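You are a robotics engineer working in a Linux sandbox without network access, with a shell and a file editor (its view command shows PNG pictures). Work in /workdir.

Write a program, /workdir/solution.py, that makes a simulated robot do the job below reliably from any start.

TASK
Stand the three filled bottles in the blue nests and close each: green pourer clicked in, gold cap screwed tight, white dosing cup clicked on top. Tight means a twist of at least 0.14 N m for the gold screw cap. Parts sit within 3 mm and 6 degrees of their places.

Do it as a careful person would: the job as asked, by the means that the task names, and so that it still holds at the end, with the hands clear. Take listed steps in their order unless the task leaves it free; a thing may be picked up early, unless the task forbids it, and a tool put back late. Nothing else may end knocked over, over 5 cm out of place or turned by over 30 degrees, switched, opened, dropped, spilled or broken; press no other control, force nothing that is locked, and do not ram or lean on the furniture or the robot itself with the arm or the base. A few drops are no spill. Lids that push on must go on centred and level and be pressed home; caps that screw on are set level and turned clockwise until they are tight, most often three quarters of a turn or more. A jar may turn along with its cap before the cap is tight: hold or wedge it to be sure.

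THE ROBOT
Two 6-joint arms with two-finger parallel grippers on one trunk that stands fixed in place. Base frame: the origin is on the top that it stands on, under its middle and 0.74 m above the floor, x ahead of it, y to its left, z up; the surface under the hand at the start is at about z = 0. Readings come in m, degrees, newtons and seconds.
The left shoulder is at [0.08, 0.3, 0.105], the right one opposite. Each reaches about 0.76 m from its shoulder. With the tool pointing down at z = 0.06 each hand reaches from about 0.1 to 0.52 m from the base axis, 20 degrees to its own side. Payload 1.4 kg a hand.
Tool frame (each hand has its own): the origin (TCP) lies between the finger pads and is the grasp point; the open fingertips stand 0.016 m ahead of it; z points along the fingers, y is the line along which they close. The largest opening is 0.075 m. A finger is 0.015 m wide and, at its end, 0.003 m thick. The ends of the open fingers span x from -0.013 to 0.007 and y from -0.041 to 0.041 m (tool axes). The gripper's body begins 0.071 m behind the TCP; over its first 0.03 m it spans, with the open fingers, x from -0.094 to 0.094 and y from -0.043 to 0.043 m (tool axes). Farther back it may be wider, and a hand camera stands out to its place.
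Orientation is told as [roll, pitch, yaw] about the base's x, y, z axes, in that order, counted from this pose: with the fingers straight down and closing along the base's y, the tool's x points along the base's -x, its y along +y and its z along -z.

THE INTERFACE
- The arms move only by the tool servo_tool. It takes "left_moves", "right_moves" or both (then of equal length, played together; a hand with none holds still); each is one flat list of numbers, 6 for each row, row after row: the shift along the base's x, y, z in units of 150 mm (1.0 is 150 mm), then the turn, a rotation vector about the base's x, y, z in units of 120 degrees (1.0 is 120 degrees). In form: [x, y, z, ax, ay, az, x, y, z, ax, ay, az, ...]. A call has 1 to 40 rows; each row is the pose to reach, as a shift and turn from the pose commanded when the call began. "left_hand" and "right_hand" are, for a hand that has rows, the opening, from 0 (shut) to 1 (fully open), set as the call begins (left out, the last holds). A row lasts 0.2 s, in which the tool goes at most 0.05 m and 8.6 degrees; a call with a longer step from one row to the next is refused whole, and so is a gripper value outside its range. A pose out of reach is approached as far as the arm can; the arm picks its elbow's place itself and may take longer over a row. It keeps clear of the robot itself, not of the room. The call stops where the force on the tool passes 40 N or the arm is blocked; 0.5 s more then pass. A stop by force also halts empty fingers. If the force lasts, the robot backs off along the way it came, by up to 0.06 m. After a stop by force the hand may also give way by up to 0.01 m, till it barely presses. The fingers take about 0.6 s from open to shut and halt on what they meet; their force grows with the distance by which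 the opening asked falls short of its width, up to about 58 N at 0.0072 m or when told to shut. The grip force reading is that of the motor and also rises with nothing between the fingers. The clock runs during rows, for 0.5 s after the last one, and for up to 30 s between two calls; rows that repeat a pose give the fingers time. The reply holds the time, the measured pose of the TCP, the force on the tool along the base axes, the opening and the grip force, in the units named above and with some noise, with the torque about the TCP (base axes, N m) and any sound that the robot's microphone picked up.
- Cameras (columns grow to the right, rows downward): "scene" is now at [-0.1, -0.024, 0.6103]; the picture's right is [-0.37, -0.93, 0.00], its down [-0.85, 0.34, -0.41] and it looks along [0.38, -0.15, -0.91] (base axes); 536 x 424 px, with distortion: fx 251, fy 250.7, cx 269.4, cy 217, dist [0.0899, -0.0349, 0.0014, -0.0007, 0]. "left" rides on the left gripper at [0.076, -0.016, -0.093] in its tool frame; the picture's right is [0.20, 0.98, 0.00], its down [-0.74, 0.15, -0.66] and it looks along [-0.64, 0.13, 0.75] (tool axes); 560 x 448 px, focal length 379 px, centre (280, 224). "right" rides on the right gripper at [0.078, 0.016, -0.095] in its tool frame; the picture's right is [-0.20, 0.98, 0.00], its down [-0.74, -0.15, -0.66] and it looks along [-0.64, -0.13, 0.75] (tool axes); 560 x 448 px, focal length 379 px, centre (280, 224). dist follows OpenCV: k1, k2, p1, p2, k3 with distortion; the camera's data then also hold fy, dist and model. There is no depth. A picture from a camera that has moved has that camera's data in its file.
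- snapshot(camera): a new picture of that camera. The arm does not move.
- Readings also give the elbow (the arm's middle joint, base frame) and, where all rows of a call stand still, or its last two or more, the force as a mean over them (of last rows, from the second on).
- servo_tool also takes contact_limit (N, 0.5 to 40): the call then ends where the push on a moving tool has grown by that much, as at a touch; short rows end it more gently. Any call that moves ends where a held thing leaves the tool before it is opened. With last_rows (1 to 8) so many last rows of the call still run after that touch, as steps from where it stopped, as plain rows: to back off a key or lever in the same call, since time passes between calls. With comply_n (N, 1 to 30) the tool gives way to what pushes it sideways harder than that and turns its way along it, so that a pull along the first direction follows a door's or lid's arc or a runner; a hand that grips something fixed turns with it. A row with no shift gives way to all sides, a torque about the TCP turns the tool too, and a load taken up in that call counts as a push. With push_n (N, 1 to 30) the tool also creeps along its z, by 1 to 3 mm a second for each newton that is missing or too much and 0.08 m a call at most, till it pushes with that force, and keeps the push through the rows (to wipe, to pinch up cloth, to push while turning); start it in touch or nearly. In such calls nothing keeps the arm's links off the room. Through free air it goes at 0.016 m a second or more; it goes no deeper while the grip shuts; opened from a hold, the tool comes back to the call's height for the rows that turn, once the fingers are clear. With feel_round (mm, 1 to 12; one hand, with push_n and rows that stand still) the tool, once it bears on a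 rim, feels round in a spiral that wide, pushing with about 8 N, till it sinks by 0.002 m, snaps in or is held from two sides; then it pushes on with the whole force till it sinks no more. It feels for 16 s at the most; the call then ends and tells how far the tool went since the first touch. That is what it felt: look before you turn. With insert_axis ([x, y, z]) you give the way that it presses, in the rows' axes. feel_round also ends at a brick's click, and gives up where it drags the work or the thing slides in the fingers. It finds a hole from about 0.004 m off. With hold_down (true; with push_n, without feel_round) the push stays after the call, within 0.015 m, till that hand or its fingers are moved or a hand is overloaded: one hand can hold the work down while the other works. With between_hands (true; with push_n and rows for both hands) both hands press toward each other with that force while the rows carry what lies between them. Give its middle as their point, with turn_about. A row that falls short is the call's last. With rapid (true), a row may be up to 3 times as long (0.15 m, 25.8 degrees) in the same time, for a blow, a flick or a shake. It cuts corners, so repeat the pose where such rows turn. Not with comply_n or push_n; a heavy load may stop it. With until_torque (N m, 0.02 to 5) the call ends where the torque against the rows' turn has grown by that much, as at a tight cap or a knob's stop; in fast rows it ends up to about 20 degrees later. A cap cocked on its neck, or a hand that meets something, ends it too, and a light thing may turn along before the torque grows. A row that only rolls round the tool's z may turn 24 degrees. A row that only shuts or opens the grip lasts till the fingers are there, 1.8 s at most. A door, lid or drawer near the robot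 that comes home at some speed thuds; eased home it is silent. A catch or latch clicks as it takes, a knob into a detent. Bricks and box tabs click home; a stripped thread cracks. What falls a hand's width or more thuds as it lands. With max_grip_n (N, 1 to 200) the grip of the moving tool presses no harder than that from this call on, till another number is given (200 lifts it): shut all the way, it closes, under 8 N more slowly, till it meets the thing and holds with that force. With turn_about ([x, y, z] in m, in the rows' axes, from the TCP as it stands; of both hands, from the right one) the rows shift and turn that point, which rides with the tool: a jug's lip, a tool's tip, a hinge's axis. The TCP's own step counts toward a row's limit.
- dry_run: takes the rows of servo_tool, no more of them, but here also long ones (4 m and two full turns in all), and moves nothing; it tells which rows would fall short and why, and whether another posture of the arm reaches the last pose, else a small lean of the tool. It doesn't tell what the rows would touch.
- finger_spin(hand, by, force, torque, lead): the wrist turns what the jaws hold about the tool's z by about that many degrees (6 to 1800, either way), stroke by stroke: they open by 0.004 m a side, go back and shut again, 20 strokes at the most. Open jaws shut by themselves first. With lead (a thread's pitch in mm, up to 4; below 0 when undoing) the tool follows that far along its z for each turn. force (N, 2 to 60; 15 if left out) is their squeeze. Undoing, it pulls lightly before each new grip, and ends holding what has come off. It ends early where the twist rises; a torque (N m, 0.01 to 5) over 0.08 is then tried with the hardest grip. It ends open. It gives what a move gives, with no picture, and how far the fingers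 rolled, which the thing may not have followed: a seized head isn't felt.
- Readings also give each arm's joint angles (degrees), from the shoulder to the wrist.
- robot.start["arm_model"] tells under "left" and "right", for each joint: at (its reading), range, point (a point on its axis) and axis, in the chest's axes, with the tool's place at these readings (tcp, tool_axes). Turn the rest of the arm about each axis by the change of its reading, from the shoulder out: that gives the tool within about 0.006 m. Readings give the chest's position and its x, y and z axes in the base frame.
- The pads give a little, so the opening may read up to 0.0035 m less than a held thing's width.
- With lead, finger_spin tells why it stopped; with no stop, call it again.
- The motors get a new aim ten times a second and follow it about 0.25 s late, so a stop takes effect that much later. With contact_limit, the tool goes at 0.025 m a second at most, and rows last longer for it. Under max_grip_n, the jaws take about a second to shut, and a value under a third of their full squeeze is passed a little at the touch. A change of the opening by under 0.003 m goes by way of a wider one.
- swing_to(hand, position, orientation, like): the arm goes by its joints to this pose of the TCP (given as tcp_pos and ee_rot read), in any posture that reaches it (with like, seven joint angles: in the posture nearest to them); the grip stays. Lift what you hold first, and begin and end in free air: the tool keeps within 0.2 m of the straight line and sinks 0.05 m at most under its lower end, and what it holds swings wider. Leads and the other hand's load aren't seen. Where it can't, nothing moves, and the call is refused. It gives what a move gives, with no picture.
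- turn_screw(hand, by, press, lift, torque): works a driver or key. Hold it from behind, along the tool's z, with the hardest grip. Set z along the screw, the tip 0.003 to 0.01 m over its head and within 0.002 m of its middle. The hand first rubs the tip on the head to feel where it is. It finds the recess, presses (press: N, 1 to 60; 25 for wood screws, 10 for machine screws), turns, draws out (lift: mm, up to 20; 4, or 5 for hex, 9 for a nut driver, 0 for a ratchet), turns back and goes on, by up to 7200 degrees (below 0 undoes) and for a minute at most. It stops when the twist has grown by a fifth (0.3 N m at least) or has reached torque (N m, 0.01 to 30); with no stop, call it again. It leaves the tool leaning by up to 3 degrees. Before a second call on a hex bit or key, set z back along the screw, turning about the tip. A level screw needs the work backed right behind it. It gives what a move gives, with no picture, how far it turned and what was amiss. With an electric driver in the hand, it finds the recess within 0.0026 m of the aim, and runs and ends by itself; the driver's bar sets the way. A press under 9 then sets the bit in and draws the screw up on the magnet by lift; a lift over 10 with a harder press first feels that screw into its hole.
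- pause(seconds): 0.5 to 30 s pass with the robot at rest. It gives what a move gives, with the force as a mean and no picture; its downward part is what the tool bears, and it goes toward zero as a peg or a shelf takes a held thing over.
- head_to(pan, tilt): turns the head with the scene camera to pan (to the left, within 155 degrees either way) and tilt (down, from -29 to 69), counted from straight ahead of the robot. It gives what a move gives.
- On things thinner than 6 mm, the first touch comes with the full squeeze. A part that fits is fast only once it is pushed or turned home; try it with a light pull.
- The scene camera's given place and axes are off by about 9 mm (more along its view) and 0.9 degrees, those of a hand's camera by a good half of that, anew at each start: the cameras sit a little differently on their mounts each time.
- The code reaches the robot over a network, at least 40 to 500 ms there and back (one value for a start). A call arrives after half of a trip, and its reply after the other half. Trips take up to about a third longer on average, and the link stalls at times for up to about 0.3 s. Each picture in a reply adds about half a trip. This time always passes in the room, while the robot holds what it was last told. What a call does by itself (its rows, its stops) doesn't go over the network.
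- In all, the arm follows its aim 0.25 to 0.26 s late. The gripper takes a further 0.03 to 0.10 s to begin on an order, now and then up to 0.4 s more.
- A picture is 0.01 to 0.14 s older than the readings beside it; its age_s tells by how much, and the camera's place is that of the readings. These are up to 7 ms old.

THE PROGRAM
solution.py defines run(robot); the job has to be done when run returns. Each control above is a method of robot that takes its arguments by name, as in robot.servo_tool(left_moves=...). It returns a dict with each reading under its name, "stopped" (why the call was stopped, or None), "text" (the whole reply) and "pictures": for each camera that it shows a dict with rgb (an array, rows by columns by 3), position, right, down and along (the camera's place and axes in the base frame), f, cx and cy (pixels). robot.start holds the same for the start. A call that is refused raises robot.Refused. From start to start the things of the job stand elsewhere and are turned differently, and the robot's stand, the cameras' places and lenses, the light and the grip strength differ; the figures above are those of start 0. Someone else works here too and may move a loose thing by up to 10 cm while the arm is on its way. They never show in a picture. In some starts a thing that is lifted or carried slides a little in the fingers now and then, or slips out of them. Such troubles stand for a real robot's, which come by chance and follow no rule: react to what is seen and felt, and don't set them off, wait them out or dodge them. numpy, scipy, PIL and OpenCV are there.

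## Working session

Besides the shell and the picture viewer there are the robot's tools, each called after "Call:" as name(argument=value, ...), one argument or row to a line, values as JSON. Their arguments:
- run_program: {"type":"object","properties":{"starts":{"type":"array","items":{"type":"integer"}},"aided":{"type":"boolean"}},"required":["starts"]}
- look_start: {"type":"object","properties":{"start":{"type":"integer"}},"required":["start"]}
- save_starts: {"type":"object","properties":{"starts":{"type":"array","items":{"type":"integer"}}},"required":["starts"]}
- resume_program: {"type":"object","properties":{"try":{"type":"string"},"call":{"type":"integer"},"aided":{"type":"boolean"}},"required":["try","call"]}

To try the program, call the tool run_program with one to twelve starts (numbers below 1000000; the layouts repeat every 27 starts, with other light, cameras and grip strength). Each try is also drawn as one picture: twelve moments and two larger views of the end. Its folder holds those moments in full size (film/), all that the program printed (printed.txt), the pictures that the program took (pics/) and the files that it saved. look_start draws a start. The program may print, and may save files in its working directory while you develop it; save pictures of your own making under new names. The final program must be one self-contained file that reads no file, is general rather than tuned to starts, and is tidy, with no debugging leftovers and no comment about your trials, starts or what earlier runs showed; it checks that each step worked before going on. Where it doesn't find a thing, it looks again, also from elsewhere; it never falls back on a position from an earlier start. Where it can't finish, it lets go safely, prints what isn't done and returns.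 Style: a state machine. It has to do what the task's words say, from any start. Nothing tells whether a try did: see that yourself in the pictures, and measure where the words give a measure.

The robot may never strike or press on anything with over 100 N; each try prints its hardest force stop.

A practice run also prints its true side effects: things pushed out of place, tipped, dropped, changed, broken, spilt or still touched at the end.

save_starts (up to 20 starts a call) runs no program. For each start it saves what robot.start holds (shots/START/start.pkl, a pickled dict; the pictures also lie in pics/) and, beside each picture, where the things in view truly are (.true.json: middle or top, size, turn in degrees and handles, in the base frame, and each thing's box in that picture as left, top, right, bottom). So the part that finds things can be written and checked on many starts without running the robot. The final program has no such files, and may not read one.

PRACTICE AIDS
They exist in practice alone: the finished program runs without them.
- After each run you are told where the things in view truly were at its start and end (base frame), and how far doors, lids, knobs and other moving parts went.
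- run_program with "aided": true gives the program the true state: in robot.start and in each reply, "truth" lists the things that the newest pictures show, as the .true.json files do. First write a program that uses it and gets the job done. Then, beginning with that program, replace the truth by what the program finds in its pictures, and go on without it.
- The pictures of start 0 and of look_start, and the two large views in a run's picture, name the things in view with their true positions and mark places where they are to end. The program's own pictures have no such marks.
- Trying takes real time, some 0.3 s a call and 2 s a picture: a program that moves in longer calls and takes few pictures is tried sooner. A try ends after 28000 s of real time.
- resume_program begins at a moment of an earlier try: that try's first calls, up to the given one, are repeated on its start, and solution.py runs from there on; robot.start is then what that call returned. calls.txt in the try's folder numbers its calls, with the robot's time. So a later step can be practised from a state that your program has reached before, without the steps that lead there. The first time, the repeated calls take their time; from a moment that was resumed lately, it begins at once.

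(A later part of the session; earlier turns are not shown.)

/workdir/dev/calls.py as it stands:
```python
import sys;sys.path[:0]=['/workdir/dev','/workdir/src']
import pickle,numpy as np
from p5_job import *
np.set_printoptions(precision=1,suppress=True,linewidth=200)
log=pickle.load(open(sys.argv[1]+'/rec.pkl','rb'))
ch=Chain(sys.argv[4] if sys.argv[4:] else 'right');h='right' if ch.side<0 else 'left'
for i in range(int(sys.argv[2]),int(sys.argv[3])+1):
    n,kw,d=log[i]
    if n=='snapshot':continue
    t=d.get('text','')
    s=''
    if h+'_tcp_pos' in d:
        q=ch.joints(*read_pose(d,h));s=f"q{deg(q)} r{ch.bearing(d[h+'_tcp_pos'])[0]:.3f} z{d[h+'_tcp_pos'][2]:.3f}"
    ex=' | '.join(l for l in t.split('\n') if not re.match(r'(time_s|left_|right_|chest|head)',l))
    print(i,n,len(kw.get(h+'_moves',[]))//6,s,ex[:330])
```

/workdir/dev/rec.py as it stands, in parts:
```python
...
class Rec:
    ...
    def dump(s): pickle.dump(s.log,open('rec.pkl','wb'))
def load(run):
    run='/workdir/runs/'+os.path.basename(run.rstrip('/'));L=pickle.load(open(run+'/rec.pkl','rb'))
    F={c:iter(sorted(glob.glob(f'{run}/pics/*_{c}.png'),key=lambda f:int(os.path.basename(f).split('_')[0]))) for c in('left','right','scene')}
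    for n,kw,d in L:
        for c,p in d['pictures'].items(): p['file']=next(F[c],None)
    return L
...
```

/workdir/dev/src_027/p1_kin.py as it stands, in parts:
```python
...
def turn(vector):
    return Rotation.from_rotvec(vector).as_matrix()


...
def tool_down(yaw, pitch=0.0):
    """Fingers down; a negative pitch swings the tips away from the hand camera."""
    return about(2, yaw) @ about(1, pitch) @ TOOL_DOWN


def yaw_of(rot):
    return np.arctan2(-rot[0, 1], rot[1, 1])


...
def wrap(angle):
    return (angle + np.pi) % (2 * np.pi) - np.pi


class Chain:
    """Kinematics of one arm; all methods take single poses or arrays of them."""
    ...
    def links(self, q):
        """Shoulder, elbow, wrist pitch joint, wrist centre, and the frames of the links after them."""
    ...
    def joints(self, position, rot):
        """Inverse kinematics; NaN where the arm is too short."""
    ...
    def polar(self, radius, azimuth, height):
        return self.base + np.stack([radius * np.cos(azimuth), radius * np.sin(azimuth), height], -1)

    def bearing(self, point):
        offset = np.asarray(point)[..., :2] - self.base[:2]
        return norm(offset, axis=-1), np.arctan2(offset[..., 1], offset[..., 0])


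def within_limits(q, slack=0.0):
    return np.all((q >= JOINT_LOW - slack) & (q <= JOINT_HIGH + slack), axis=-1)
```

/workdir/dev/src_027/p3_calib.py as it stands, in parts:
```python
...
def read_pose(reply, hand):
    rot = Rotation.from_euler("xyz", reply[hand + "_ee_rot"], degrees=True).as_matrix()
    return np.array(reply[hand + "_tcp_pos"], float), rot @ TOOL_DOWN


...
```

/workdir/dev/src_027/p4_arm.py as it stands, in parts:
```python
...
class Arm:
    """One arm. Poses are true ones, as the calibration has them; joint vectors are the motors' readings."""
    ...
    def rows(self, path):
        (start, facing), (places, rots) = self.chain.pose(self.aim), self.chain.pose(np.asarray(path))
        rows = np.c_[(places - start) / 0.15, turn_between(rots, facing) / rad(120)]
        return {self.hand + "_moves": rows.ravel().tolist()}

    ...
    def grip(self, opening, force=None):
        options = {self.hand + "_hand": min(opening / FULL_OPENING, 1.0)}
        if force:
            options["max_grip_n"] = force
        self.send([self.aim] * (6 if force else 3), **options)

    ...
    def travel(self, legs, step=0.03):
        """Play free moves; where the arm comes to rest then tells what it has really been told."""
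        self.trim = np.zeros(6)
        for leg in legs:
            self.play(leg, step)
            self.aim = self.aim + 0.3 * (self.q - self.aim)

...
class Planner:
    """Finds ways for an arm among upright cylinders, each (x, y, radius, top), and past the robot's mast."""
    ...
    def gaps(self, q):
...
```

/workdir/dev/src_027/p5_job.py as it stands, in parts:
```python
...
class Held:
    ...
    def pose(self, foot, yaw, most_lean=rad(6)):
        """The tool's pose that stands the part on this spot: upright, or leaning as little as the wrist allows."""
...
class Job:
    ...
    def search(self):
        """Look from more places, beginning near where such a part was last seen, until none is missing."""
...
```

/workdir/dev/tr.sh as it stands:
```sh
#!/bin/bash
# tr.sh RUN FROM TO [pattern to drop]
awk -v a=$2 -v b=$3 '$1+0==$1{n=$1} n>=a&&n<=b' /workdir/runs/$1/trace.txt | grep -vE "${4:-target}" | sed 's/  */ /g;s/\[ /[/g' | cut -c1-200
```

```bash
cd /workdir; grep -h -B1 -A2 " halt " runs/027_start[014]/trace.txt | grep turned | sed 's/  */ /g;s/\[ /[/g' | cut -c1-150 | head -30; dev/tr.sh 027_start5 255 300 "xxx" | cut -c1-170
```

```text
 394 517 turned side 1 yaw 37 Tz 0.10 F[-0.1 -8.9 -18.9] off [-4. 9.7 -114.8] op 0.0263 T rel 122 bottle -158 tilt 5 z 0.089
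 396 527 turned side 1 yaw -15 Tz 0.07 F[1.2 0.1 0.5] off [-4. 5.7 -117. ] op 0.0262 T rel 171 bottle -160 tilt 4 z 0.09
 399 530 turned side 9 yaw -15 Tz -0.07 F[-0.5 -0.2 -0.8] off [-3.6 3.8 -111.5] op 0.0426 T rel 171 bottle -160 tilt 0 z 0.089
 491 657 turned side 1 yaw 73 Tz 0.10 F[0.5 -9.8 -18.5] off [-1.9 9.2 -113.9] op 0.0271 T rel 160 bottle -69 tilt 4 z 0.089
 493 670 turned side 1 yaw 1 Tz 0.08 F[-0.5 -1. 0.1] off [-1.5 7.4 -116.9] op 0.027 T rel 224 bottle -77 tilt 3 z 0.092
 496 672 turned side 9 yaw 1 Tz 0.02 F[0.2 -0.9 -0.9] off [-1.8 4.4 -112.5] op 0.0431 T rel 224 bottle -77 tilt 0 z 0.089
 612 834 turned side 1 yaw 92 Tz 0.03 F[0.3 -9.4 -19.1] off [-3.2 10.7 -112.6] op 0.0269 T rel 96 bottle -112 tilt 5 z 0.089
 614 844 turned side 1 yaw 37 Tz 0.02 F[-0.9 1.2 0.6] off [-2.5 8.3 -115.2] op 0.0269 T rel 150 bottle -114 tilt 5 z 0.09
 617 846 turned side 9 yaw 37 Tz -0.03 F[-0.5 1. -0.9] off [-2.9 2.7 -112.5] op 0.0433 T rel 150 bottle -114 tilt 0 z 0.089
 366 593 turned side 1 yaw 37 Tz 0.04 F[-0. -7.9 -18.4] off [-3. 9.8 -112.1] op 0.027 T rel 60 bottle -113 tilt 4 z 0.089
 368 604 turned side 1 yaw -14 Tz 0.07 F[1.4 -1. -0.4] off [-3.5 6.5 -114.4] op 0.027 T rel 104 bottle -119 tilt 4 z 0.09
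 371 607 turned side 9 yaw -14 Tz 0.00 F[-0.3 1.3 -0.6] off [-4.1 3. -112.1] op 0.0429 T rel 104 bottle -120 tilt 0 z 0.089
 463 761 turned side 1 yaw -0 Tz 0.06 F[0.2 -10.1 -18.7] off [-2.2 10.2 -114.1] op 0.0267 T rel 84 bottle -118 tilt 4 z 0.089
 465 771 turned side 1 yaw -50 Tz 0.07 F[0. -1.3 0.2] off [-3.6 6.6 -116. ] op 0.0264 T rel 128 bottle -117 tilt 4 z 0.09
 468 774 turned side 9 yaw -50 Tz 0.00 F[-1.1 0.2 -1.1] off [-4.3 1.1 -113.7] op 0.0424 T rel 127 bottle -118 tilt 0 z 0.089
 565 942 turned side 1 yaw -20 Tz 0.01 F[1.5 -10.1 -16.9] off [-1.1 10.9 -111.4] op 0.0265 T rel 285 bottle 92 tilt 4 z 0.089
 567 951 turned side 1 yaw -65 Tz 0.04 F[0.3 0.3 -0.2] off [-1.7 7.3 -114. ] op 0.0264 T rel 324 bottle 88 tilt 4 z 0.09
 570 954 turned side 9 yaw -65 Tz 0.02 F[-1.5 0.4 0.1] off [-2.4 2.8 -111.9] op 0.0424 T rel 323 bottle 88 tilt 0 z 0.089
 352 546 turned side 1 yaw 40 Tz 0.04 F[-0.3 -10.3 -18.6] off [-4.9 10.5 -110.7] op 0.0271 T rel 104 bottle -158 tilt 4 z 0.089
 354 557 turned side 1 yaw -13 Tz 0.04 F[-0.7 -0.3 -0.1] off [-3.5 5.9 -112.8] op 0.0271 T rel 155 bottle -160 tilt 4 z 0.09
 357 560 turned side 9 yaw -13 Tz -0.03 F[-0.7 0.7 -0. ] off [-3.9 1.4 -110.8] op 0.0432 T rel 155 bottle -160 tilt 0 z 0.089
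 446 705 turned side 1 yaw 78 Tz 0.03 F[-1. -9.8 -18.7] off [-5.6 11.1 -111.6] op 0.0264 T rel 14 bottle -134 tilt 4 z 0.089
 448 720 turned side 1 yaw 6 Tz 0.03 F[0.7 0.3 -0.8] off [-3.7 7.8 -115. ] op 0.0264 T rel 84 bottle -135 tilt 5 z 0.091
 451 723 turned side 9 yaw 6 Tz -0.02 F[-1.1 0.5 0. ] off [-2.9 2.9 -110.6] op 0.0421 T rel 84 bottle -135 tilt 0 z 0.089
 561 914 turned side 1 yaw 97 Tz 0.09 F[-1.1 -10.1 -19.1] off [-4.4 9.9 -110.3] op 0.0271 T rel 140 bottle -68 tilt 4 z 0.089
 563 920 turned side 1 yaw 82 Tz 0.07 F[-0.1 -1.4 -0.3] off [-3.7 6.1 -113.4] op 0.027 T rel 153 bottle -70 tilt 5 z 0.089
 566 923 turned side 9 yaw 82 Tz 0.01 F[0.5 -0.3 0.7] off [-3.1 -0.1 -111.7] op 0.0433 T rel 153 bottle -70 tilt 0 z 0.089
 258 359 == pick screw cap tcp[134.4 -520.5 87.3] bottle0 pourer0 cap3 cup3
 260 361 grasp m0.85 s1.00 moved [-0.6 0.7 -0.2] in tool [1.8 0.6 23.1] op 0.0522 yaw 15 pitch 0 r 0.234
 263 365 gripped m0.95 s0.52 moved [-0. -0.4 0.1] in tool [-0.9 -0.1 21.5] op 0.0269 yaw 15 pitch 0 r 0.231
 264 367 == carry screw cap tcp[133.6 -519.4 92.7] bottle0 pourer0 cap2 cup3
 267 372 == insert screw cap tcp[205.7 -350.7 143.9] bottle0 pourer0 cap2 cup3
 268 372 target nest m0.98 s0.71 rel nest [-0.5 0.7 0.3]
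 268 372 target bottle m0.99 s0.66 rel nest [0.2 1.3 8.3]
 268 372 align m0.88 err [-1.8 1.3 13. ] held [-0.2 0.3 18. ] ax[14.2 0.1] yaw -15 r 0.154 z 125.9 T[gold [0.195, -0.352, 0.134] yaw-169 tilt0 z0.122]
 271 375 target nest m0.96 s0.69 rel nest [-2.4 0.8 1. ]
 271 375 target bottle m0.92 s0.59 rel nest [-1.3 1.1 9. ]
 271 375 align m0.73 err [1.5 -1.4 -0.2] held [-0.4 0.6 18. ] ax[14.2 0.1] yaw -15 r 0.156 z 113.4 T[gold [0.198, -0.351, 0.12] yaw-168 tilt10 z0.105]
 275 378 target nest m0.93 s0.69 rel nest [-2.5 1.1 1.5]
 275 378 target bottle m0.95 s0.55 rel nest [-1.6 1.4 9.5]
 275 378 align m0.81 err [0.6 0.7 -0.2] held [-0.3 0.2 18. ] ax[14.2 0.1] yaw -14 r 0.155 z 114.1 T[gold [0.196, -0.352, 0.121] yaw-168 tilt10 z0.106]
 280 382 target nest m0.95 s0.69 rel nest [-2.3 0.6 0.9]
 280 382 target bottle m0.96 s0.56 rel nest [-1.6 1. 8.9]
 280 382 align m0.82 err [-0.9 -0.5 1.1] held [-0.2 0.3 18. ] ax[14.2 0.1] yaw -15 r 0.154 z 115.0 T[gold [0.196, -0.35, 0.122] yaw-168 tilt9 z0.107]
 284 387 lower 105.5 foot 106.5 off[-0.5 0.3] F[-0.1 0.3 0.6] snaps 3
 285 388 lower 101.0 foot 104.0 off[-0.3 0.9] F[-1.9 -0.2 2.3] snaps 3
 287 394 wiggled 101.0 foot 100.9 off[-0.4 0.1] F[0.7 0.5 1.8] snaps 3
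 288 395 lower 96.5 foot 100.0 off[-0.2 -0.2] F[1.8 -0.1 2.6] snaps 3
 290 401 wiggled 96.5 foot 98.8 off[0.7 0.1] F[1.2 -0.3 3.3] snaps 3
 291 402 lower 93.0 foot 98.4 off[0.5 0.3] F[2.3 -0.9 5.7] snaps 3
 293 404 target nest m0.96 s0.70 rel nest [-2. 1.2 1.2]
 293 404 target bottle m0.94 s0.66 rel nest [-1.9 0.6 9.2]
 293 404 align m0.80 err [1.4 0.4 5.4] held [-0.4 0.4 18. ] ax[14.2 0.1] yaw -14 r 0.156 z 119.1 T[gold [0.197, -0.353, 0.126] yaw-168 tilt6 z0.113]
 297 407 target nest m0.94 s0.69 rel nest [-2.3 1.2 1.2]
 297 407 target bottle m0.96 s0.55 rel nest [-2.1 0.7 9.2]
 297 407 align m0.73 err [0.2 0.3 -0.5] held [-0.4 0.3 17.9] ax[14.2 0.1] yaw -14 r 0.154 z 113.6 T[gold [0.195, -0.352, 0.121] yaw-168 tilt8 z0.106]
 298 409 lower 105.5 foot 106.1 off[-0.1 0.1] F[0. -1.1 0.6] snaps 3
 299 410 lower 101.0 foot 103.0 off[0.4 0.2] F[0.3 -0.5 1. ] snaps 3
 300 412 lower 96.5 foot 100.5 off[0.3 0.7] F[0.5 0.1 3. ] snaps 3
```

```bash
cd /workdir; dev/tr.sh 027_start2 40 112 "xxx" | cut -c1-170 | grep -v "^[0-9 ]* lower [0-9.]* foot [12]\?[0-9]\." | head -50; grep -n "==" runs/027_start15/trace.txt | sed -n 6,34p | sed 's/  */ /g' | cut -c1-80 | tr '\n' ';'
```

```text
 43 70 == choose tcp[196.8 -466.8 191.8] bottle3 pourer3 cap3 cup3
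 43 70 == approach bottle tcp[196.8 -466.8 191.8] bottle3 pourer3 cap3 cup3
 48 86 == pick bottle tcp[127.5 -29.8 127.4] bottle3 pourer3 cap3 cup3
 50 89 grasp m0.73 s1.00 moved [1.3 -1. 1.6] in tool [1.7 -1.8 48.2] op 0.0602 yaw -0 pitch 0 r 0.278
 55 97 gripped m0.99 s0.65 moved [2.9 -1.1 0.1] in tool [-0. -2.2 50.8] op 0.0343 yaw 0 pitch 0 r 0.276
 56 100 == carry bottle tcp[128.7 -33.4 140.7] bottle2 pourer3 cap3 cup3
 60 108 == insert bottle tcp[199.2 -301.2 114.3] bottle2 pourer3 cap3 cup3
 61 108 target nest m0.98 s0.72 rel nest [-1.1 -0.2 0.5]
 61 108 align m0.98 err [-0.1 0.5 28.2] held [-0.4 0.1 50.8] ax[0.2 -1. ] yaw -15 r 0.139 z 63.5 T[amber [0.193, -0.299, 0.111] yaw-150 tilt0 z0.064]
 66 114 target nest m0.96 s0.71 rel nest [-1.5 -0.1 0.6]
 66 114 align m0.98 err [0.1 -1. -0.7] held [-0.4 0.1 50.8] ax[0.2 -1. ] yaw -16 r 0.139 z 34.8 T[amber [0.193, -0.298, 0.082] yaw-151 tilt1 z0.035]
 69 116 target nest m0.97 s0.71 rel nest [-1.7 -0.9 0.9]
 69 116 align m0.98 err [-0.1 -0.5 -0.4] held [-0.4 0.1 50.8] ax[0.2 -1. ] yaw -15 r 0.139 z 35.3 T[amber [0.193, -0.299, 0.082] yaw-150 tilt1 z0.036]
 70 118 lower 27.5 foot 30.6 off[-1.2 -0.6] F[0.6 -0.9 -0.9] snaps 0
 72 124 wiggled 27.5 foot 27.6 off[-1.5 0.4] F[2.2 0.2 -0.3] snaps 0
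 76 132 wiggled 18.5 foot 18.7 off[-1.9 -0. ] F[-0.2 0.4 -1. ] snaps 0
 79 136 target nest m0.97 s0.72 rel nest [-1.9 -0.2 0.7]
 79 136 align m0.98 err [1.2 0.1 6.6] held [-0.4 0.1 50.8] ax[0.2 -0.9] yaw -15 r 0.139 z 42.2 T[amber [0.194, -0.299, 0.089] yaw-150 tilt1 z0.043]
 84 140 target nest m0.96 s0.71 rel nest [-1.4 -0.3 0.6]
 84 140 align m0.98 err [-0.6 -1.1 -0.3] held [-0.4 0.1 50.8] ax[0.2 -0.9] yaw -16 r 0.139 z 35.2 T[amber [0.193, -0.298, 0.083] yaw-151 tilt1 z0.036]
 89 145 target nest m0.96 s0.72 rel nest [-1.4 -0.8 0.8]
 89 145 align m0.98 err [0.6 -0.3 -0.5] held [-0.4 0.1 50.8] ax[0.2 -0.9] yaw -15 r 0.139 z 35.1 T[amber [0.194, -0.299, 0.082] yaw-150 tilt0 z0.036]
 94 150 target nest m0.97 s0.72 rel nest [-1.6 -0.4 0.7]
 94 150 align m0.98 err [1. 0.3 0.7] held [-0.4 0. 50.8] ax[0.2 -0.9] yaw -15 r 0.140 z 36.2 T[amber [0.194, -0.3, 0.084] yaw-150 tilt1 z0.037]
 99 156 lower 27.5 foot 32.4 off[2. -0.1] F[2.4 0.3 5.1] snaps 0
 101 162 wiggled 27.5 foot 32.7 off[5.5 -0.8] F[0.7 0.8 2. ] snaps 0
 103 168 wiggled 27.5 foot 32.8 off[5.2 -0.6] F[-0.2 1.1 1. ] snaps 0
 105 169 target nest m0.98 s0.72 rel nest [-1.3 -0.4 0.6]
 105 169 align m0.99 err [0.6 -1.3 8.5] held [-0.3 -0. 50.8] ax[0.1 -0.8] yaw -16 r 0.139 z 43.9 T[amber [0.192, -0.298, 0.091] yaw-150 tilt0 z0.044]
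 110 174 target nest m0.98 s0.71 rel nest [-1.2 -0.4 0.6]
 110 174 align m0.99 err [-0.3 0. 0.1] held [-0.3 -0. 50.8] ax[0.1 -0.8] yaw -15 r 0.137 z 35.5 T[amber [0.191, -0.299, 0.083] yaw-151 tilt1 z0.036]
8: 65 105 == insert bottle tcp[ 138.1 -350.1 115.5] bottle2 pourer3 cap3 cup3;24: 86 127 == inspect bottle tcp[ 137.1 -348.7 61.9] bottle2 pourer3 cap3 cup3;27: 88 129 == choose bottle tcp[ 137. -348.4 130.3] bottle2 pourer3 cap3 cup3;28: 88 129 == approach bottle tcp[ 137. -348.4 130.3] bottle2 pourer3 cap3 cup3;29: 96 139 == choose bottle tcp[ 43.3 124.9 125.2] bottle1 pourer3 cap3 cup3;30: 96 139 == search bottle tcp[ 43.3 124.9 125.2] bottle1 pourer3 cap3 cup3;31: 102 150 == approach bottle tcp[ 59.7 -100.5 190.7] bottle2 pourer3 cap3 cup3;32: 107 159 == pick bottle tcp[-63.3 -95.9 126.7] bottle2 pourer3 cap3 cup3;35: 116 173 == carry bottle tcp[-61.3 -93.1 142.5] bottle1 pourer3 cap3 cup3;36: 266 173 == set_down bottle tcp[-61.3 -93.1 142.5] bottle1 pourer3 cap3 cup3;37: 275 212 == choose bottle tcp[-60.8 -97.1 122.5] bottle2 pourer3 cap3 cup3;38: 275 212 == approach bottle tcp[-60.8 -97.1 122.5] bottle2 pourer3 cap3 cup3;39: 279 216 == pick bottle tcp[-62.9 -93.7 124.7] bottle2 pourer3 cap3 cup3;42: 287 228 == carry bottle tcp[-62. -96.8 143.9] bottle1 pourer3 cap3 cup3;43: 437 228 == set_down bottle tcp[-62. -96.8 143.9] bottle1 pourer3 cap3 cup3;44: 446 265 == choose bottle tcp[-64.4 -95.1 115.3] bottle2 pourer3 cap3 cup3;45: 446 265 == approach bottle tcp[-64.4 -95.1 115.3] bottle2 pourer3 cap3 cup3;46: 450 270 == pick bottle tcp[-67. -93.1 124.3] bottle2 pourer3 cap3 cup3;49: 457 281 == carry bottle tcp[-65.2 -97.9 141.3] bottle1 pourer3 cap3 cup3;50: 607 281 == set_down bottle tcp[-65.2 -97.9 141.3] bottle1 pourer3 cap3 cup3;51: 616 323 == choose bottle tcp[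 -65.1 -102. 116.9] bottle2 pourer3 cap3 cup3;52: 616 323 == approach bottle tcp[ -65.1 -102. 116.9] bottle2 pourer3 cap3 cup3;53: 620 327 == pick bottle tcp[-66.6 -96.3 125.5] bottle2 pourer3 cap3 cup3;56: 628 340 == carry bottle tcp[ -62.9 -103.7 139.6] bottle1 pourer3 cap3 cup3;57: 684 359 == insert bottle tcp[ 134.2 -249.4 115.5] bottle1 pourer3 cap3 cup3;122: 800 517 == inspect bottle tcp[ 132.6 -247.5 60.4] bottle1 pourer3 cap3 cup3;125: 802 519 == choose bottle tcp[ 132.9 -246.1 130. ] bottle1 pourer3 cap3 cup3;126: 802 519 == approach bottle tcp[ 132.9 -246.1 130. ] bottle1 pourer3 cap3 cu;127: 808 527 == pick bottle tcp[ 41.7 124.1 126.8] bottle1 pourer3 cap3 cup3;
```

```bash
cd /workdir/dev; python calls.py ../runs/027_start15 117 266 | cut -d' ' -f2- | sed -E 's/row [0-9, ]+\(row ([0-9]+):/\1/; s/short by.*//' | sort | uniq -c | sort -rn | head -8;  python calls.py ../runs/027_start2 69 79 | cut -c1-100; ./tr.sh 027_start2 69 79 | cut -c1-150;  ./tr.sh 027_start15 684 800 | cut -c1-170 | awk 'NR<26 || /lower|wigg/' | head -48
```

```text
     14 dry_run 9  right hand would fall short: 2 the arm would meet the robot's body; 
     11 dry_run 9  right hand would fall short: 1 the arm would meet the robot's body; 
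     11 dry_run 11  right hand would fall short: 1 the arm would meet the robot's body; 
     11 dry_run 10  right hand would fall short: 1 the arm would meet the robot's body; 
      9 dry_run 17  right hand would fall short: 10 the arm would meet the robot's body; 
      9 dry_run 12  right hand would fall short: 2 the arm would meet the robot's body; 
      9 dry_run 12  right hand would fall short: 1 the arm would meet the robot's body; 
      9 dry_run 11  right hand would fall short: 2 the arm would meet the robot's body; 
70 servo_tool 4 q[ -3.6 -19.8  40.9 -20.1   0.2 -12. ] r0.134 z0.082 right joints allow a turn about
71 dry_run 24  every row is in reach
72 servo_tool 25 q[ -3.5 -19.8  41.5 -20.9   0.4 -11.8] r0.134 z0.079 right joints allow a turn abou
73 servo_tool 3 q[ -3.6 -19.8  42.  -21.4   0.3 -11.8] r0.134 z0.077 right joints allow a turn about
74 servo_tool 3 q[ -3.7 -19.7  42.8 -22.4   0.4 -11.7] r0.134 z0.073 right joints allow a turn about
75 dry_run 24  every row is in reach
76 servo_tool 25 q[ -3.8 -19.3  43.2 -23.1   0.5 -11.5] r0.135 z0.070 right joints allow a turn abou
77 servo_tool 3 q[ -3.8 -19.1  43.5 -23.5   0.5 -11.9] r0.135 z0.069 right joints allow a turn about
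78 servo_tool 6 q[ -3.6 -19.8  38.4 -17.3   0.5 -12. ] r0.134 z0.093 right joints allow a turn about
 69 116 align m0.98 err [-0.1 -0.5 -0.4] held [-0.4 0.1 50.8] ax[0.2 -1. ] yaw -15 r 0.139 z 35.3 T[amber [0.193, -0.299, 0.082] yaw-150 tilt1 z0.036]
 70 118 lower 27.5 foot 30.6 off[-1.2 -0.6] F[0.6 -0.9 -0.9] snaps 0
 72 124 wiggled 27.5 foot 27.6 off[-1.5 0.4] F[2.2 0.2 -0.3] snaps 0
 73 125 lower 23.0 foot 25.4 off[-1.3 -0.2] F[0.4 0.6 -0.2] snaps 0
 74 126 lower 18.5 foot 21.6 off[-1.6 -0.3] F[0.4 0.2 -0.4] snaps 0
 76 132 wiggled 18.5 foot 18.7 off[-1.9 -0. ] F[-0.2 0.4 -1. ] snaps 0
 77 134 lower 14.0 foot 17.1 off[-2.5 0.5] F[-0.5 -0.3 0.3] snaps 0
 79 136 align m0.98 err [1.2 0.1 6.6] held [-0.4 0.1 50.8] ax[0.2 -0.9] yaw -15 r 0.139 z 42.2 T[amber [0.194, -0.299, 0.089] yaw-150 tilt1 z0.043]
 684 359 == insert bottle tcp[134.2 -249.4 115.5] bottle1 pourer3 cap3 cup3
 685 359 align m0.95 err [-1. 1.3 29.4] held [-4. -0.8 50.9] ax[1.8 0.2] yaw -23 r 0.090 z 64.6 T[amber [0.142, -0.251, 0.112] yaw45 tilt1 z0.065]
 690 370 lower 27.5 foot 27.5 off[-0.6 1.2] F[1.3 -0.4 0.4] snaps 0
 691 372 lower 23.0 foot 23.8 off[-0.9 0.7] F[1.2 0.7 -0.5] snaps 0
 692 373 lower 18.5 foot 18.1 off[-0.6 0.3] F[0.6 0.7 -2.2] snaps 0
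 693 374 lower 14.0 foot 14.8 off[-0.6 0.3] F[-0.4 1. -1.5] snaps 0
 694 375 lower 9.5 foot 13.9 off[-0.5 0.1] F[0.6 0.6 -1. ] snaps 0
 697 375 wiggled 9.5 foot 13.9 off[-0.5 0.1] F[0.6 0.6 -1. ] snaps 0
 700 375 wiggled 9.5 foot 13.9 off[-0.5 0.1] F[0.6 0.6 -1. ] snaps 0
 702 377 align m0.98 err [0.7 -0.2 7.1] held [-4.1 -0.5 50.8] ax[1.9 0. ] yaw -24 r 0.091 z 42.5 T[amber [0.143, -0.25, 0.09] yaw45 tilt1 z0.043]
 708 389 lower 27.5 foot 29.2 off[-1.2 -0.1] F[1.4 -0.4 0.6] snaps 0
 709 390 lower 23.0 foot 24.4 off[-1.5 -0.2] F[1.6 -0.5 -0.3] snaps 0
 710 392 lower 18.5 foot 19.5 off[-1.3 -0.4] F[-0.1 0.6 -0.2] snaps 0
 711 393 lower 14.0 foot 15.7 off[-1.6 -0.3] F[0. -0.1 -0.6] snaps 0
 712 394 lower 9.5 foot 15.7 off[-1.5 -0.4] F[-0.8 0. 0.4] snaps 0
 715 394 wiggled 9.5 foot 15.7 off[-1.5 -0.4] F[-0.8 0. 0.4] snaps 0
 718 394 wiggled 9.5 foot 15.7 off[-1.5 -0.4] F[-0.8 0. 0.4] snaps 0
 720 396 align m0.97 err [3.9 0.6 10.3] held [-4. -0.7 50.9] ax[1.8 0.2] yaw -23 r 0.092 z 45.6 T[amber [0.145, -0.25, 0.093] yaw45 tilt1 z0.046]
 723 399 align m0.87 err [-0.4 0.5 0.4] held [-4.1 -0.5 50.8] ax[2. 0.] yaw -24 r 0.089 z 35.5 T[amber [0.141, -0.251, 0.083] yaw45 tilt1 z0.036]
 729 414 lower 27.5 foot 31.3 off[-1.4 1. ] F[0. 1.3 -0.6] snaps 0
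 731 420 wiggled 27.5 foot 28.2 off[-2.7 0.4] F[-0.1 1.3 -2. ] snaps 0
 732 421 lower 23.0 foot 25.3 off[-2.6 0.5] F[0.1 0.5 -0.5] snaps 0
 733 422 lower 18.5 foot 21.7 off[-2.6 0.2] F[-0.6 0.3 -0.5] snaps 0
 736 428 wiggled 18.5 foot 19.4 off[-2.1 0.2] F[0.7 -0.6 -1.2] snaps 0
 737 430 lower 14.0 foot 17.3 off[-2.7 0.1] F[-0.5 -0.4 -0.1] snaps 0
 758 464 lower 27.5 foot 29.7 off[0.2 0.7] F[1.1 0.3 0.2] snaps 0
 759 465 lower 23.0 foot 25.2 off[0.2 0.5] F[-0.8 0.1 -0.7] snaps 0
 760 466 lower 18.5 foot 20.9 off[0.1 0.8] F[0.6 -0.8 -0.4] snaps 0
 761 467 lower 14.0 foot 15.3 off[0.3 0.4] F[0.2 0.1 -0.9] snaps 0
 762 468 lower 9.5 foot 12.1 off[0.2 0.3] F[-0.1 0.2 0.9] snaps 0
 763 469 lower 7.0 foot 12.1 off[0.2 0.3] F[-0.2 -0.1 -1.6] snaps 0
 766 469 wiggled 7.0 foot 12.1 off[0.2 0.3] F[-0.2 -0.1 -1.6] snaps 0
 769 469 wiggled 7.0 foot 12.1 off[0.2 0.3] F[-0.2 -0.1 -1.6] snaps 0
 791 507 lower 27.5 foot 28.3 off[-1.7 -0.4] F[0.5 0.5 0. ] snaps 0
 792 508 lower 23.0 foot 23.8 off[-1.4 -0.4] F[0.4 -0.4 -0.7] snaps 0
 793 509 lower 18.5 foot 20.3 off[-1.4 -0.5] F[-1.5 -0.6 -1.7] snaps 0
 794 510 lower 14.0 foot 16.3 off[-1.3 -0.5] F[0.1 -0.3 -0.6] snaps 0
 795 511 lower 9.5 foot 11.0 off[-1.6 -0.4] F[-0.2 0.2 -0.9] snaps 0
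 796 512 lower 7.0 foot 9.2 off[-1.2 -0.4] F[1.7 0.1 -0.9] snaps 0
```

```bash
cd /workdir/dev; ls ../runs/027_start15/film | head -20; python - <<'E'
from PIL import Image
im=Image.open('/workdir/runs/027_start15/film.png');print(im.size)
E
python calls.py ../runs/027_start15 107 118 | cut -c1-250; python - <<'E'
import sys;sys.path[:0]=['/workdir/src']
from p5_job import *
from rec import *
np.set_printoptions(precision=0,suppress=True,linewidth=200)
L=load('027_start15');ch=Chain('right');p,R=read_pose(L[116][2],'right');seen=set()
for i in range(117,266):
    n,kw,d=L[i]
    m=re.search(r"fall short: rows? ([\d, ]+) \(row \d+:.*?short by ([\d.]+)",d['text'])
    if not m:continue
    k=int(m[1].split(',')[0]);row=np.array(kw['right_moves']).reshape(-1,6)[k-1];P=p+row[:3]*.15;Q=turn(row[3:]*rad(120))@R;r,az=ch.bearing(P)
    key=(int(P[0]*50),int(P[1]*50),int(deg(wrap(yaw_of(Q)-az))/20))
    if k<4 and key not in seen:seen.add(key);print(i,m[1],m[2],P*1e3,'turn',int(deg(wrap(yaw_of(Q)-az))),deg(ch.joints(P,Q)))
print(p*1e3,deg(ch.joints(p,R)))
E
```

```text
00_0s.png
01_48s.png
02_91s.png
03_145s.png
04_228s.png
05_348s.png
06_492s.png
07_682s.png
08_841s.png
09_1036s.png
10_1219s.png
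11_1465s.png
(1280, 1000)
108 servo_tool 9 q[129.4  -0.1  30.6 -33.    1.   55.7] r0.249 z0.055 right joints allow a turn about the tool's z of: [50.0, -50.0]
110 servo_tool 3 q[128.7  -0.4  30.7 -32.3   1.   56.3] r0.247 z0.056 right joints allow a turn about the tool's z of: [50.0, -50.0]
111 servo_tool 2 q[128.6  -0.8  30.6 -31.8   1.   56.3] r0.245 z0.058 right joints allow a turn about the tool's z of: [50.0, -50.0]
112 servo_tool 2 q[129.   -0.7  30.6 -31.9   0.5  56. ] r0.245 z0.058 right joints allow a turn about the tool's z of: [50.0, -50.0]
113 servo_tool 2 q[129.   -0.9  30.6 -32.    0.5  56.2] r0.246 z0.058 right joints allow a turn about the tool's z of: [50.0, -50.0]
114 servo_tool 6 q[128.9  -0.9  30.4 -32.1   0.6  56.4] r0.248 z0.059 right joints allow a turn about the tool's z of: [50.0, -50.0]
116 servo_tool 11 q[128.9  -2.8  12.7 -12.5   0.6  56.7] r0.248 z0.144 right joints allow a turn about the tool's z of: [30.0, -60.0]
117 dry_run 15  right hand would fall short: row 12, 13, 14, 15 (row 12: the arm would meet the robot's body; short by 0.004 m and 11.0 degrees; no clear posture reaches the last pose from here; it does with the tool turned by [-14.0, -6.0, 0.0] degr
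118 dry_run 15  right hand would fall short: row 13, 14, 15 (row 13: the arm would meet the robot's body; short by 0.009 m and 19.0 degrees; no clear posture reaches the last pose from here; it does with the tool turned by [-26.0, -15.0, 0.0] degrees
124 2, 3, 13, 14 0.035 [  -0. -104.  159.] turn 66 [119. -15.  20. -10.  -2.  55.]
138 1, 2, 3, 4, 5, 6, 11 0.003 [-32. -92. 152.] turn 65 [123.  -8.  16. -12.  -0.  56.]
140 2, 3, 4, 5, 6, 11 0.035 [  -3. -100.  157.] turn 67 [118. -13.  19. -11.  -1.  56.]
192 1, 2, 3, 4, 5, 6, 7, 8, 9, 10, 11, 12 0.005 [-36. -95. 153.] turn 59 [123.  -6.  14. -10.   1.  51.]
212 2, 3, 4, 5, 6, 7, 8, 9, 10, 11, 12, 13, 14, 15, 16 0.01 [ -36. -117.  153.] turn 32 [122.  -9.  16. -11.   1.  28.]
[-67. -87. 144.] [129.  -3.  13. -13.   1.  57.]
```

View /workdir/runs/027_start15/film.png

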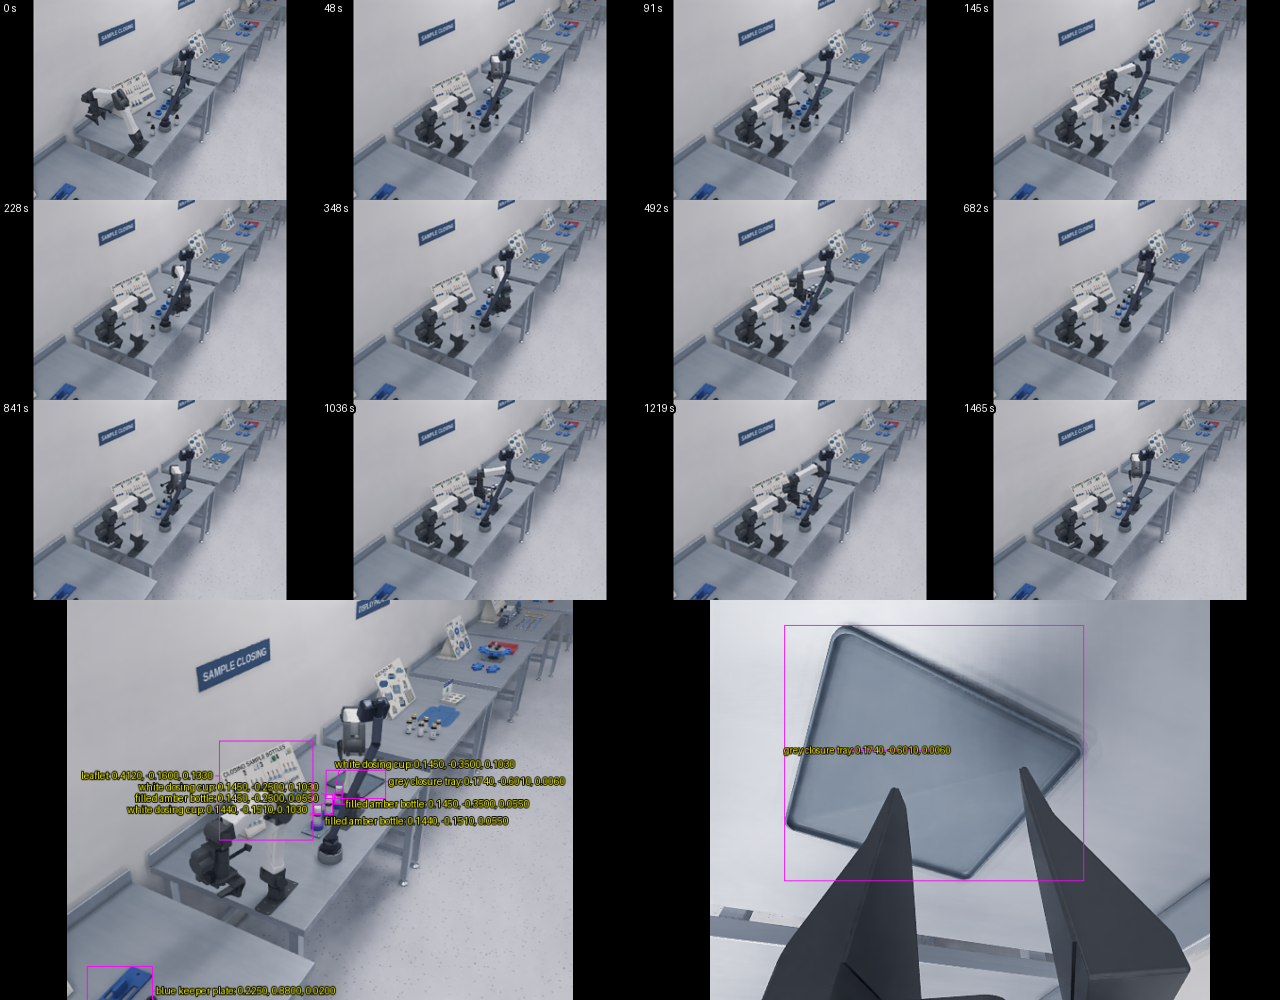

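```bash
cd /workdir; cat > dev/e11.py <<'E'
import sys;sys.path[:0]=['/workdir/dev','/workdir/src']
from p5_job import *
import pickle
def run(robot):
    rng=np.random.default_rng(0);out=[]
    arms=[Arm(robot,h) for h in('right','left')]
    def V(arm,r,a,z,t=0,p=0):
        s=-arm.chain.side;return arm.chain.joints(arm.chain.polar(r,rad(a)*s,z),tool_down(rad(a+t)*s,rad(p)))
    for arm in arms:
        az0=deg(arm.chain.bearing(arm.pose[0])[1])*-arm.chain.side
        arm.travel([[V(arm,.25,az0,.15)],[V(arm,.19,az0,.165)],[V(arm,.19,-60,.165)]]);arm.grip(.045)
    for arm,N in zip(arms,(520,140)):
        arm.travel([[V(arm,.19,40,.165)]])
        def probe(tag,lead,line):
            q=np.vstack([lead,line]);ok=np.cumprod(within_limits(q))>0;q=q[ok]
            if len(q)<len(lead)+3:return False
            try:text=robot.dry_run(**arm.rows(q))['text']
            except robot.Refused:return False
            m=re.search(r"fall short: rows? (\d+)",text);k=int(m[1])-1 if m else len(q)
            out.append((arm.hand,tag,q,k,len(lead),text[:200]));return True
        n=0
        while n<N:
            mode=rng.choice(['front','front','back','radial','self','self','self'])
            z=rng.choice([.05,.06,.12,.14,.16,.17]);t=rng.uniform(-105,105);p=rng.choice([0,0,0,-10,-20])
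            if mode=='front':
                r=rng.uniform(.17,.46);a=np.linspace(58,112,37);n+=probe(mode,[V(arm,r,40,z,t,p)],V(arm,r+0*a,a,z+0*a,t,p))
            elif mode=='back':
                r=rng.uniform(.2,.4);a=np.linspace(140,95,33)
                n+=probe(mode,[V(arm,.15,40,.14,t),V(arm,.15,70,.14,t),V(arm,.15,100,.14,t),V(arm,.15,125,.14,t),V(arm,.15,140,.14,t),V(arm,r,140,z,t,p)],V(arm,r+0*a,a,z+0*a,t,p))
            elif mode=='radial':
                a=rng.uniform(80,128);r=np.linspace(.15,.3,35)
                n+=probe(mode,[V(arm,.15,40,.14,t),V(arm,.15,70,.14,t),V(arm,.15,a,.14,t),V(arm,.15,a,z,t,p)],V(arm,r,a+0*r,z+0*r,t,p))
            else:
                z=rng.choice([.05,.058,.066,.08,.1,.12]);t=rng.choice([t,rng.uniform(-55,-5)]);p=rng.uniform(-12,6)*rng.integers(2);r=np.linspace(.16,.07,38)
                n+=probe(mode,[V(arm,.19,0,.15,t),V(arm,.19,0,z,t,p)],V(arm,r,0*r,z+0*r,t,p))
        arm.travel([[V(arm,.19,-60,.165)]])
    pickle.dump(out,open('guard.pkl','wb'))
E
cat > solution.py <<'E'
import sys;sys.path[:0]=['/workdir/dev']
from e11 import run
E
```

```text
(no output)
```

Call:
run_program(
  starts=[3],
  aided=true,
)

```text
start 3: the program ran to its end; ended at 312 s after 672 calls; force stops 0; side effects: none; picture: runs/028_start3/film.png
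truly, at the start (base frame, m): filled amber bottle middle [0.117, -0.085, 0.047], turned -105.0 degrees; filled amber bottle middle [0.184, 0.056, 0.047], turned -162.0 degrees; filled amber bottle middle [0.104, 0.022, 0.047], turned -103.0 degrees; green pourer middle [0.14, -0.459, 0.013], turned 145.0 degrees; gold screw cap middle [0.194, -0.497, 0.016], turned 145.0 degrees; white dosing cup middle [0.249, -0.534, 0.017], turned 145.0 degrees; green pourer middle [0.103, -0.513, 0.013], turned 145.0 degrees; gold screw cap middle [0.157, -0.551, 0.016], turned 145.0 degrees; white dosing cup middle [0.211, -0.589, 0.017], turned 145.0 degrees; green pourer middle [0.065, -0.568, 0.013], turned 145.0 degrees; gold screw cap middle [0.119, -0.605, 0.016], turned 145.0 degrees; white dosing cup middle [0.173, -0.643, 0.017], turned 145.0 degrees; grey closure tray middle [0.157, -0.551, 0.006], turned -125.0 degrees
truly, at the end (base frame, m): filled amber bottle middle [0.117, -0.085, 0.047], turned -105.0 degrees; filled amber bottle middle [0.104, 0.022, 0.047], turned -103.0 degrees; green pourer middle [0.14, -0.459, 0.013], turned 145.0 degrees; gold screw cap middle [0.194, -0.497, 0.016], turned 145.0 degrees; white dosing cup middle [0.249, -0.534, 0.017], turned 145.0 degrees; green pourer middle [0.103, -0.513, 0.013], turned 145.0 degrees; gold screw cap middle [0.157, -0.551, 0.016], turned 145.0 degrees; white dosing cup middle [0.211, -0.589, 0.017], turned 145.0 degrees; green pourer middle [0.065, -0.568, 0.013], turned 145.0 degrees; gold screw cap middle [0.119, -0.605, 0.016], turned 145.0 degrees; white dosing cup middle [0.173, -0.643, 0.017], turned 145.0 degrees; grey closure tray middle [0.157, -0.551, 0.006], turned -125.0 degrees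; leaflet middle [0.46, -0.266, 0.133], turned -80.0 degrees
```

```bash
cd /workdir/dev; export OMP_NUM_THREADS=2; cat > gd.py <<'E'
import sys,pickle;sys.path[:0]=['/workdir/src']
from p5_job import *
np.set_printoptions(precision=1,suppress=True,linewidth=200)
D=pickle.load(open('/workdir/runs/028_start3/guard.pkl','rb'))
D+=[('right','self',q,k,3,t) for p,r,z,tt,q,k,t in pickle.load(open('/workdir/runs/026_start15/self.pkl','rb')) if abs(tt)<110]
ch=Chain('right');M=np.array([-1,1,1,1,-1,-1])
B=[];C=[];tags=[]
for h,tag,q,k,n,text in D:
    if h=='left':q=q*M
    if k<len(q) and k>n and 'body' in text.split(';')[0]: B.append((q[k-1]+q[k])/2);tags.append(h[0]+tag)
    C+=list(q[max(n,k-9):k-1][::3])
B,C,tags=np.array(B),np.array(C),np.array(tags)
def seg(c,a,b):
    d=b-a;t=np.clip(np.sum((c-a)*d,-1)/np.sum(d*d,-1),0,1);return norm(c-a-t[...,None]*d,axis=-1)
if __name__=='__main__':
    class A:chain=ch;calibration=type('c',(),dict(tool=staticmethod(ch.pose),error=staticmethod(lambda q:0*q)))
    g=Planner(A,[],.045).gaps(B)*1e3
    for t in sorted(set(tags)):print(t,(tags==t).sum(),np.percentile(g[tags==t],[0,10,50,90,100]))
    m=np.array(['self' not in t for t in tags]);p,R=ch.pose(B[m]);r,az=ch.bearing(p)
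    turned=deg(wrap(np.array([yaw_of(x) for x in R])-az))
    for lo in range(-105,105,21):
        s=(turned>=lo)&(turned<lo+21);print(lo,np.percentile(g[m][s],[0,50,100]),s.sum())
E
python gd.py
```

```text
lback 16 [-6.1 -2.7  6.4 26.  34.7]
lfront 39 [-56.6 -43.1 -15.   13.4  19.6]
lradial 15 [-15.7  -7.9  12.2  20.6  29.7]
lself 61 [172.  186.2 202.2 233.8 241.6]
rback 44 [-7.4 -3.   7.9 25.9 34.9]
rfront 121 [-62.1 -46.5 -11.9   7.7  23.8]
rradial 51 [-35.  -10.9   1.2  22.6  31.6]
rself 446 [137.5 182.2 208.5 240.  247.6]
-105 [-62.1 -15.   20.7] 24
-84 [-46.4  -1.6  34.9] 40
-63 [-54.6  -2.8  34.7] 27
-42 [-56.6  -5.3  26.2] 36
-21 [-47.7   2.8  22.9] 37
0 [-49.8  -0.9  28.5] 29
21 [-53.   -3.4  22. ] 29
42 [-33.   -0.4  29.7] 20
63 [-51.9  -6.4  31.6] 27
84 [-46.5  -2.6  17.7] 17
```

```bash
cd /workdir/dev; export OMP_NUM_THREADS=2; cat > gd2.py <<'E'
from gd import *
def pre(q):
    pts,fr=ch.links(q);p,R=ch.pose(q);return pts,fr,p,R
H0=np.array([(x,y,-92,25) for x in(-75,-30,30,75) for y in(-19,19)]+[(78,16,-105,28),(60,10,-130,25),(-44,0,-130,40),(-44,0,-170,40),(0,25,0,10),(0,-25,0,10),(-15,30,-45,20),(-15,-30,-45,20)],float)
def unpack(v):return v[:H0.size].reshape(-1,4)*1e-3,v[H0.size:]*1e-3
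# mast: x0,z0,x1,r ; foot r, top ; base r, top ; housing w, r, x, z ; upper r, x-offset; forearm r, wristlink r
P0=np.r_[H0.ravel(),0,-100,33, 48,60, 40,60, 25,40,20,105, 30,0, 30,35, 0]
def gaps(v,S,parts=False):
    H,b=unpack(v);pts,fr,p,R=S
    c=p[:,None]+H[:,:3]@np.swapaxes(R,1,2);r=H[:,3]
    sh=np.linspace(0,1,8)[:,None];e=pts[1]+fr[1]@np.array([0,0,.06]);fa=e[:,None]*(1-sh)+pts[2][:,None]*sh
    wl=pts[2][:,None]*(1-sh[::3])+pts[3][:,None]*sh[::3];ua=pts[0][:,None]*(1-sh)+pts[1][:,None]*sh
    ca=np.concatenate([c,fa,wl,ua],1);ra=np.r_[r,[b[13]]*8,[b[14]]*3,[b[11]]*8]
    mast=seg(ca,np.array([b[0],0,b[15]*0]),np.array([b[1],0,.6]))-b[2]-ra
    cyl=lambda c,o,rr,top:np.hypot(np.maximum(norm(c[...,:2]-o,axis=-1)-rr,-0),np.maximum(c[...,2]-top,0))
    foot=cyl(c,np.zeros(2),b[3],b[4])-r;base=cyl(c,ch.base[:2],b[5],b[6])-r
    y=fr[0][:,None,:,1];s=pts[0][:,None]+(b[9]-.02)*np.cross(y,UP)+UP*(b[10]-.105)
    hous=seg(c,s-y*b[7],s+y*b[7])-b[8]-r
    up=seg(c,pts[0][:,None]+fr[0][:,None,:,0]*b[12],pts[1][:,None]+fr[0][:,None,:,0]*b[12])-b[11]-r
    G=[mast,foot,base,hous,up]
    if parts:return [(k,int(G[k][i].argmin())) for i,k in enumerate(np.argmin([g.min(1) for g in G],0))]
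    return np.concatenate(G,1).min(1)
SB,SC=pre(B),pre(C[::2])
def res(v):return np.r_[gaps(v,SB)*1e3/1.5,np.minimum(gaps(v,SC),0)*1e3/1.5,(v-P0)/12]
if __name__=='__main__':
    v=P0
    for fs in(8,2):v=least_squares(res,v,loss='soft_l1',f_scale=fs,max_nfev=40).x
    H,b=unpack(v);print(H*1e3,b*1e3);g=gaps(v,SB)*1e3
    for t in sorted(set(tags)):print(t,(tags==t).sum(),np.percentile(g[tags==t],[0,10,50,90,100]))
    print('clear',np.percentile(gaps(v,pre(C))*1e3,[0,1,5]))
    import collections;print(sorted(collections.Counter(gaps(v,SB,True)).items()));np.save('gv.npy',v)
E
time python gd2.py
```

```text
[[ -47.5   -2.4  -69.6   69.6]
 [ -84.3   35.5  -71.9   33.1]
 [ -30.   -19.   -92.    25. ]
 [ -26.7   59.5  -62.9   11.6]
 [  28.   -18.7  -84.4   19.2]
 [  45.1   54.6  -84.1    6.2]
 [ 146.5  -63.7  147.3    0. ]
 [  71.6   35.1 -102.6   15.4]
 [  91.4   19.3  -97.8   26.5]
 [  56.9    5.5  -93.6   24.9]
 [ -44.    -0.  -130.    40. ]
 [ -44.     0.  -170.    40. ]
 [  12.6   14.5  -29.5   27.8]
 [ -19.7  -13.4    4.8    7.7]
 [   0.4   38.4  -64.5   28.2]
 [  -4.7  -70.1  -83.2   11.6]] [  34.1 -196.7    3.8   82.    50.6  224.8   22.6   65.2  -23.    61.6  135.2  -22.4   52.    55.1   35.     0. ]
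lback 16 [-10.   -7.9  -0.    5.3  10.1]
lfront 39 [-3.9 -1.6 -0.   3.3 14.6]
lradial 15 [-2.3 -0.3 -0.  -0.  22.9]
lself 61 [-0.  -0.  -0.  -0.   2.1]
rback 44 [-10.4  -5.1  -0.    6.9  11.3]
rfront 121 [-6.9 -3.  -0.   3.9 19.9]
rradial 51 [-6.  -2.7 -0.   0.2 11.1]
rself 446 [-5.  -0.  -0.  -0.   8.3]
clear [-6.4 -0.1 -0. ]
[((np.int64(0), 0), 37), ((np.int64(0), 1), 18), ((np.int64(0), 3), 2), ((np.int64(0), 4), 2), ((np.int64(0), 5), 1), ((np.int64(0), 7), 6), ((np.int64(0), 8), 15), ((np.int64(0), 9), 2), ((np.int64(0), 14), 8), ((np.int64(0), 15), 2), ((np.int64(0), 19), 1), ((np.int64(0), 20), 5), ((np.int64(0), 21), 5), ((np.int64(0), 22), 6), ((np.int64(0), 23), 16), ((np.int64(1), 0), 12), ((np.int64(1), 6), 22), ((np.int64(1), 12), 2), ((np.int64(1), 13), 16), ((np.int64(2), 6), 581), ((np.int64(2), 13), 12), ((np.int64(3), 0), 7), ((np.int64(3), 12), 5), ((np.int64(3), 14), 1), ((np.int64(4), 0), 8), ((np.int64(4), 12), 1)]
real	1m36.936s
user	1m29.058s
sys	0m13.207s
```

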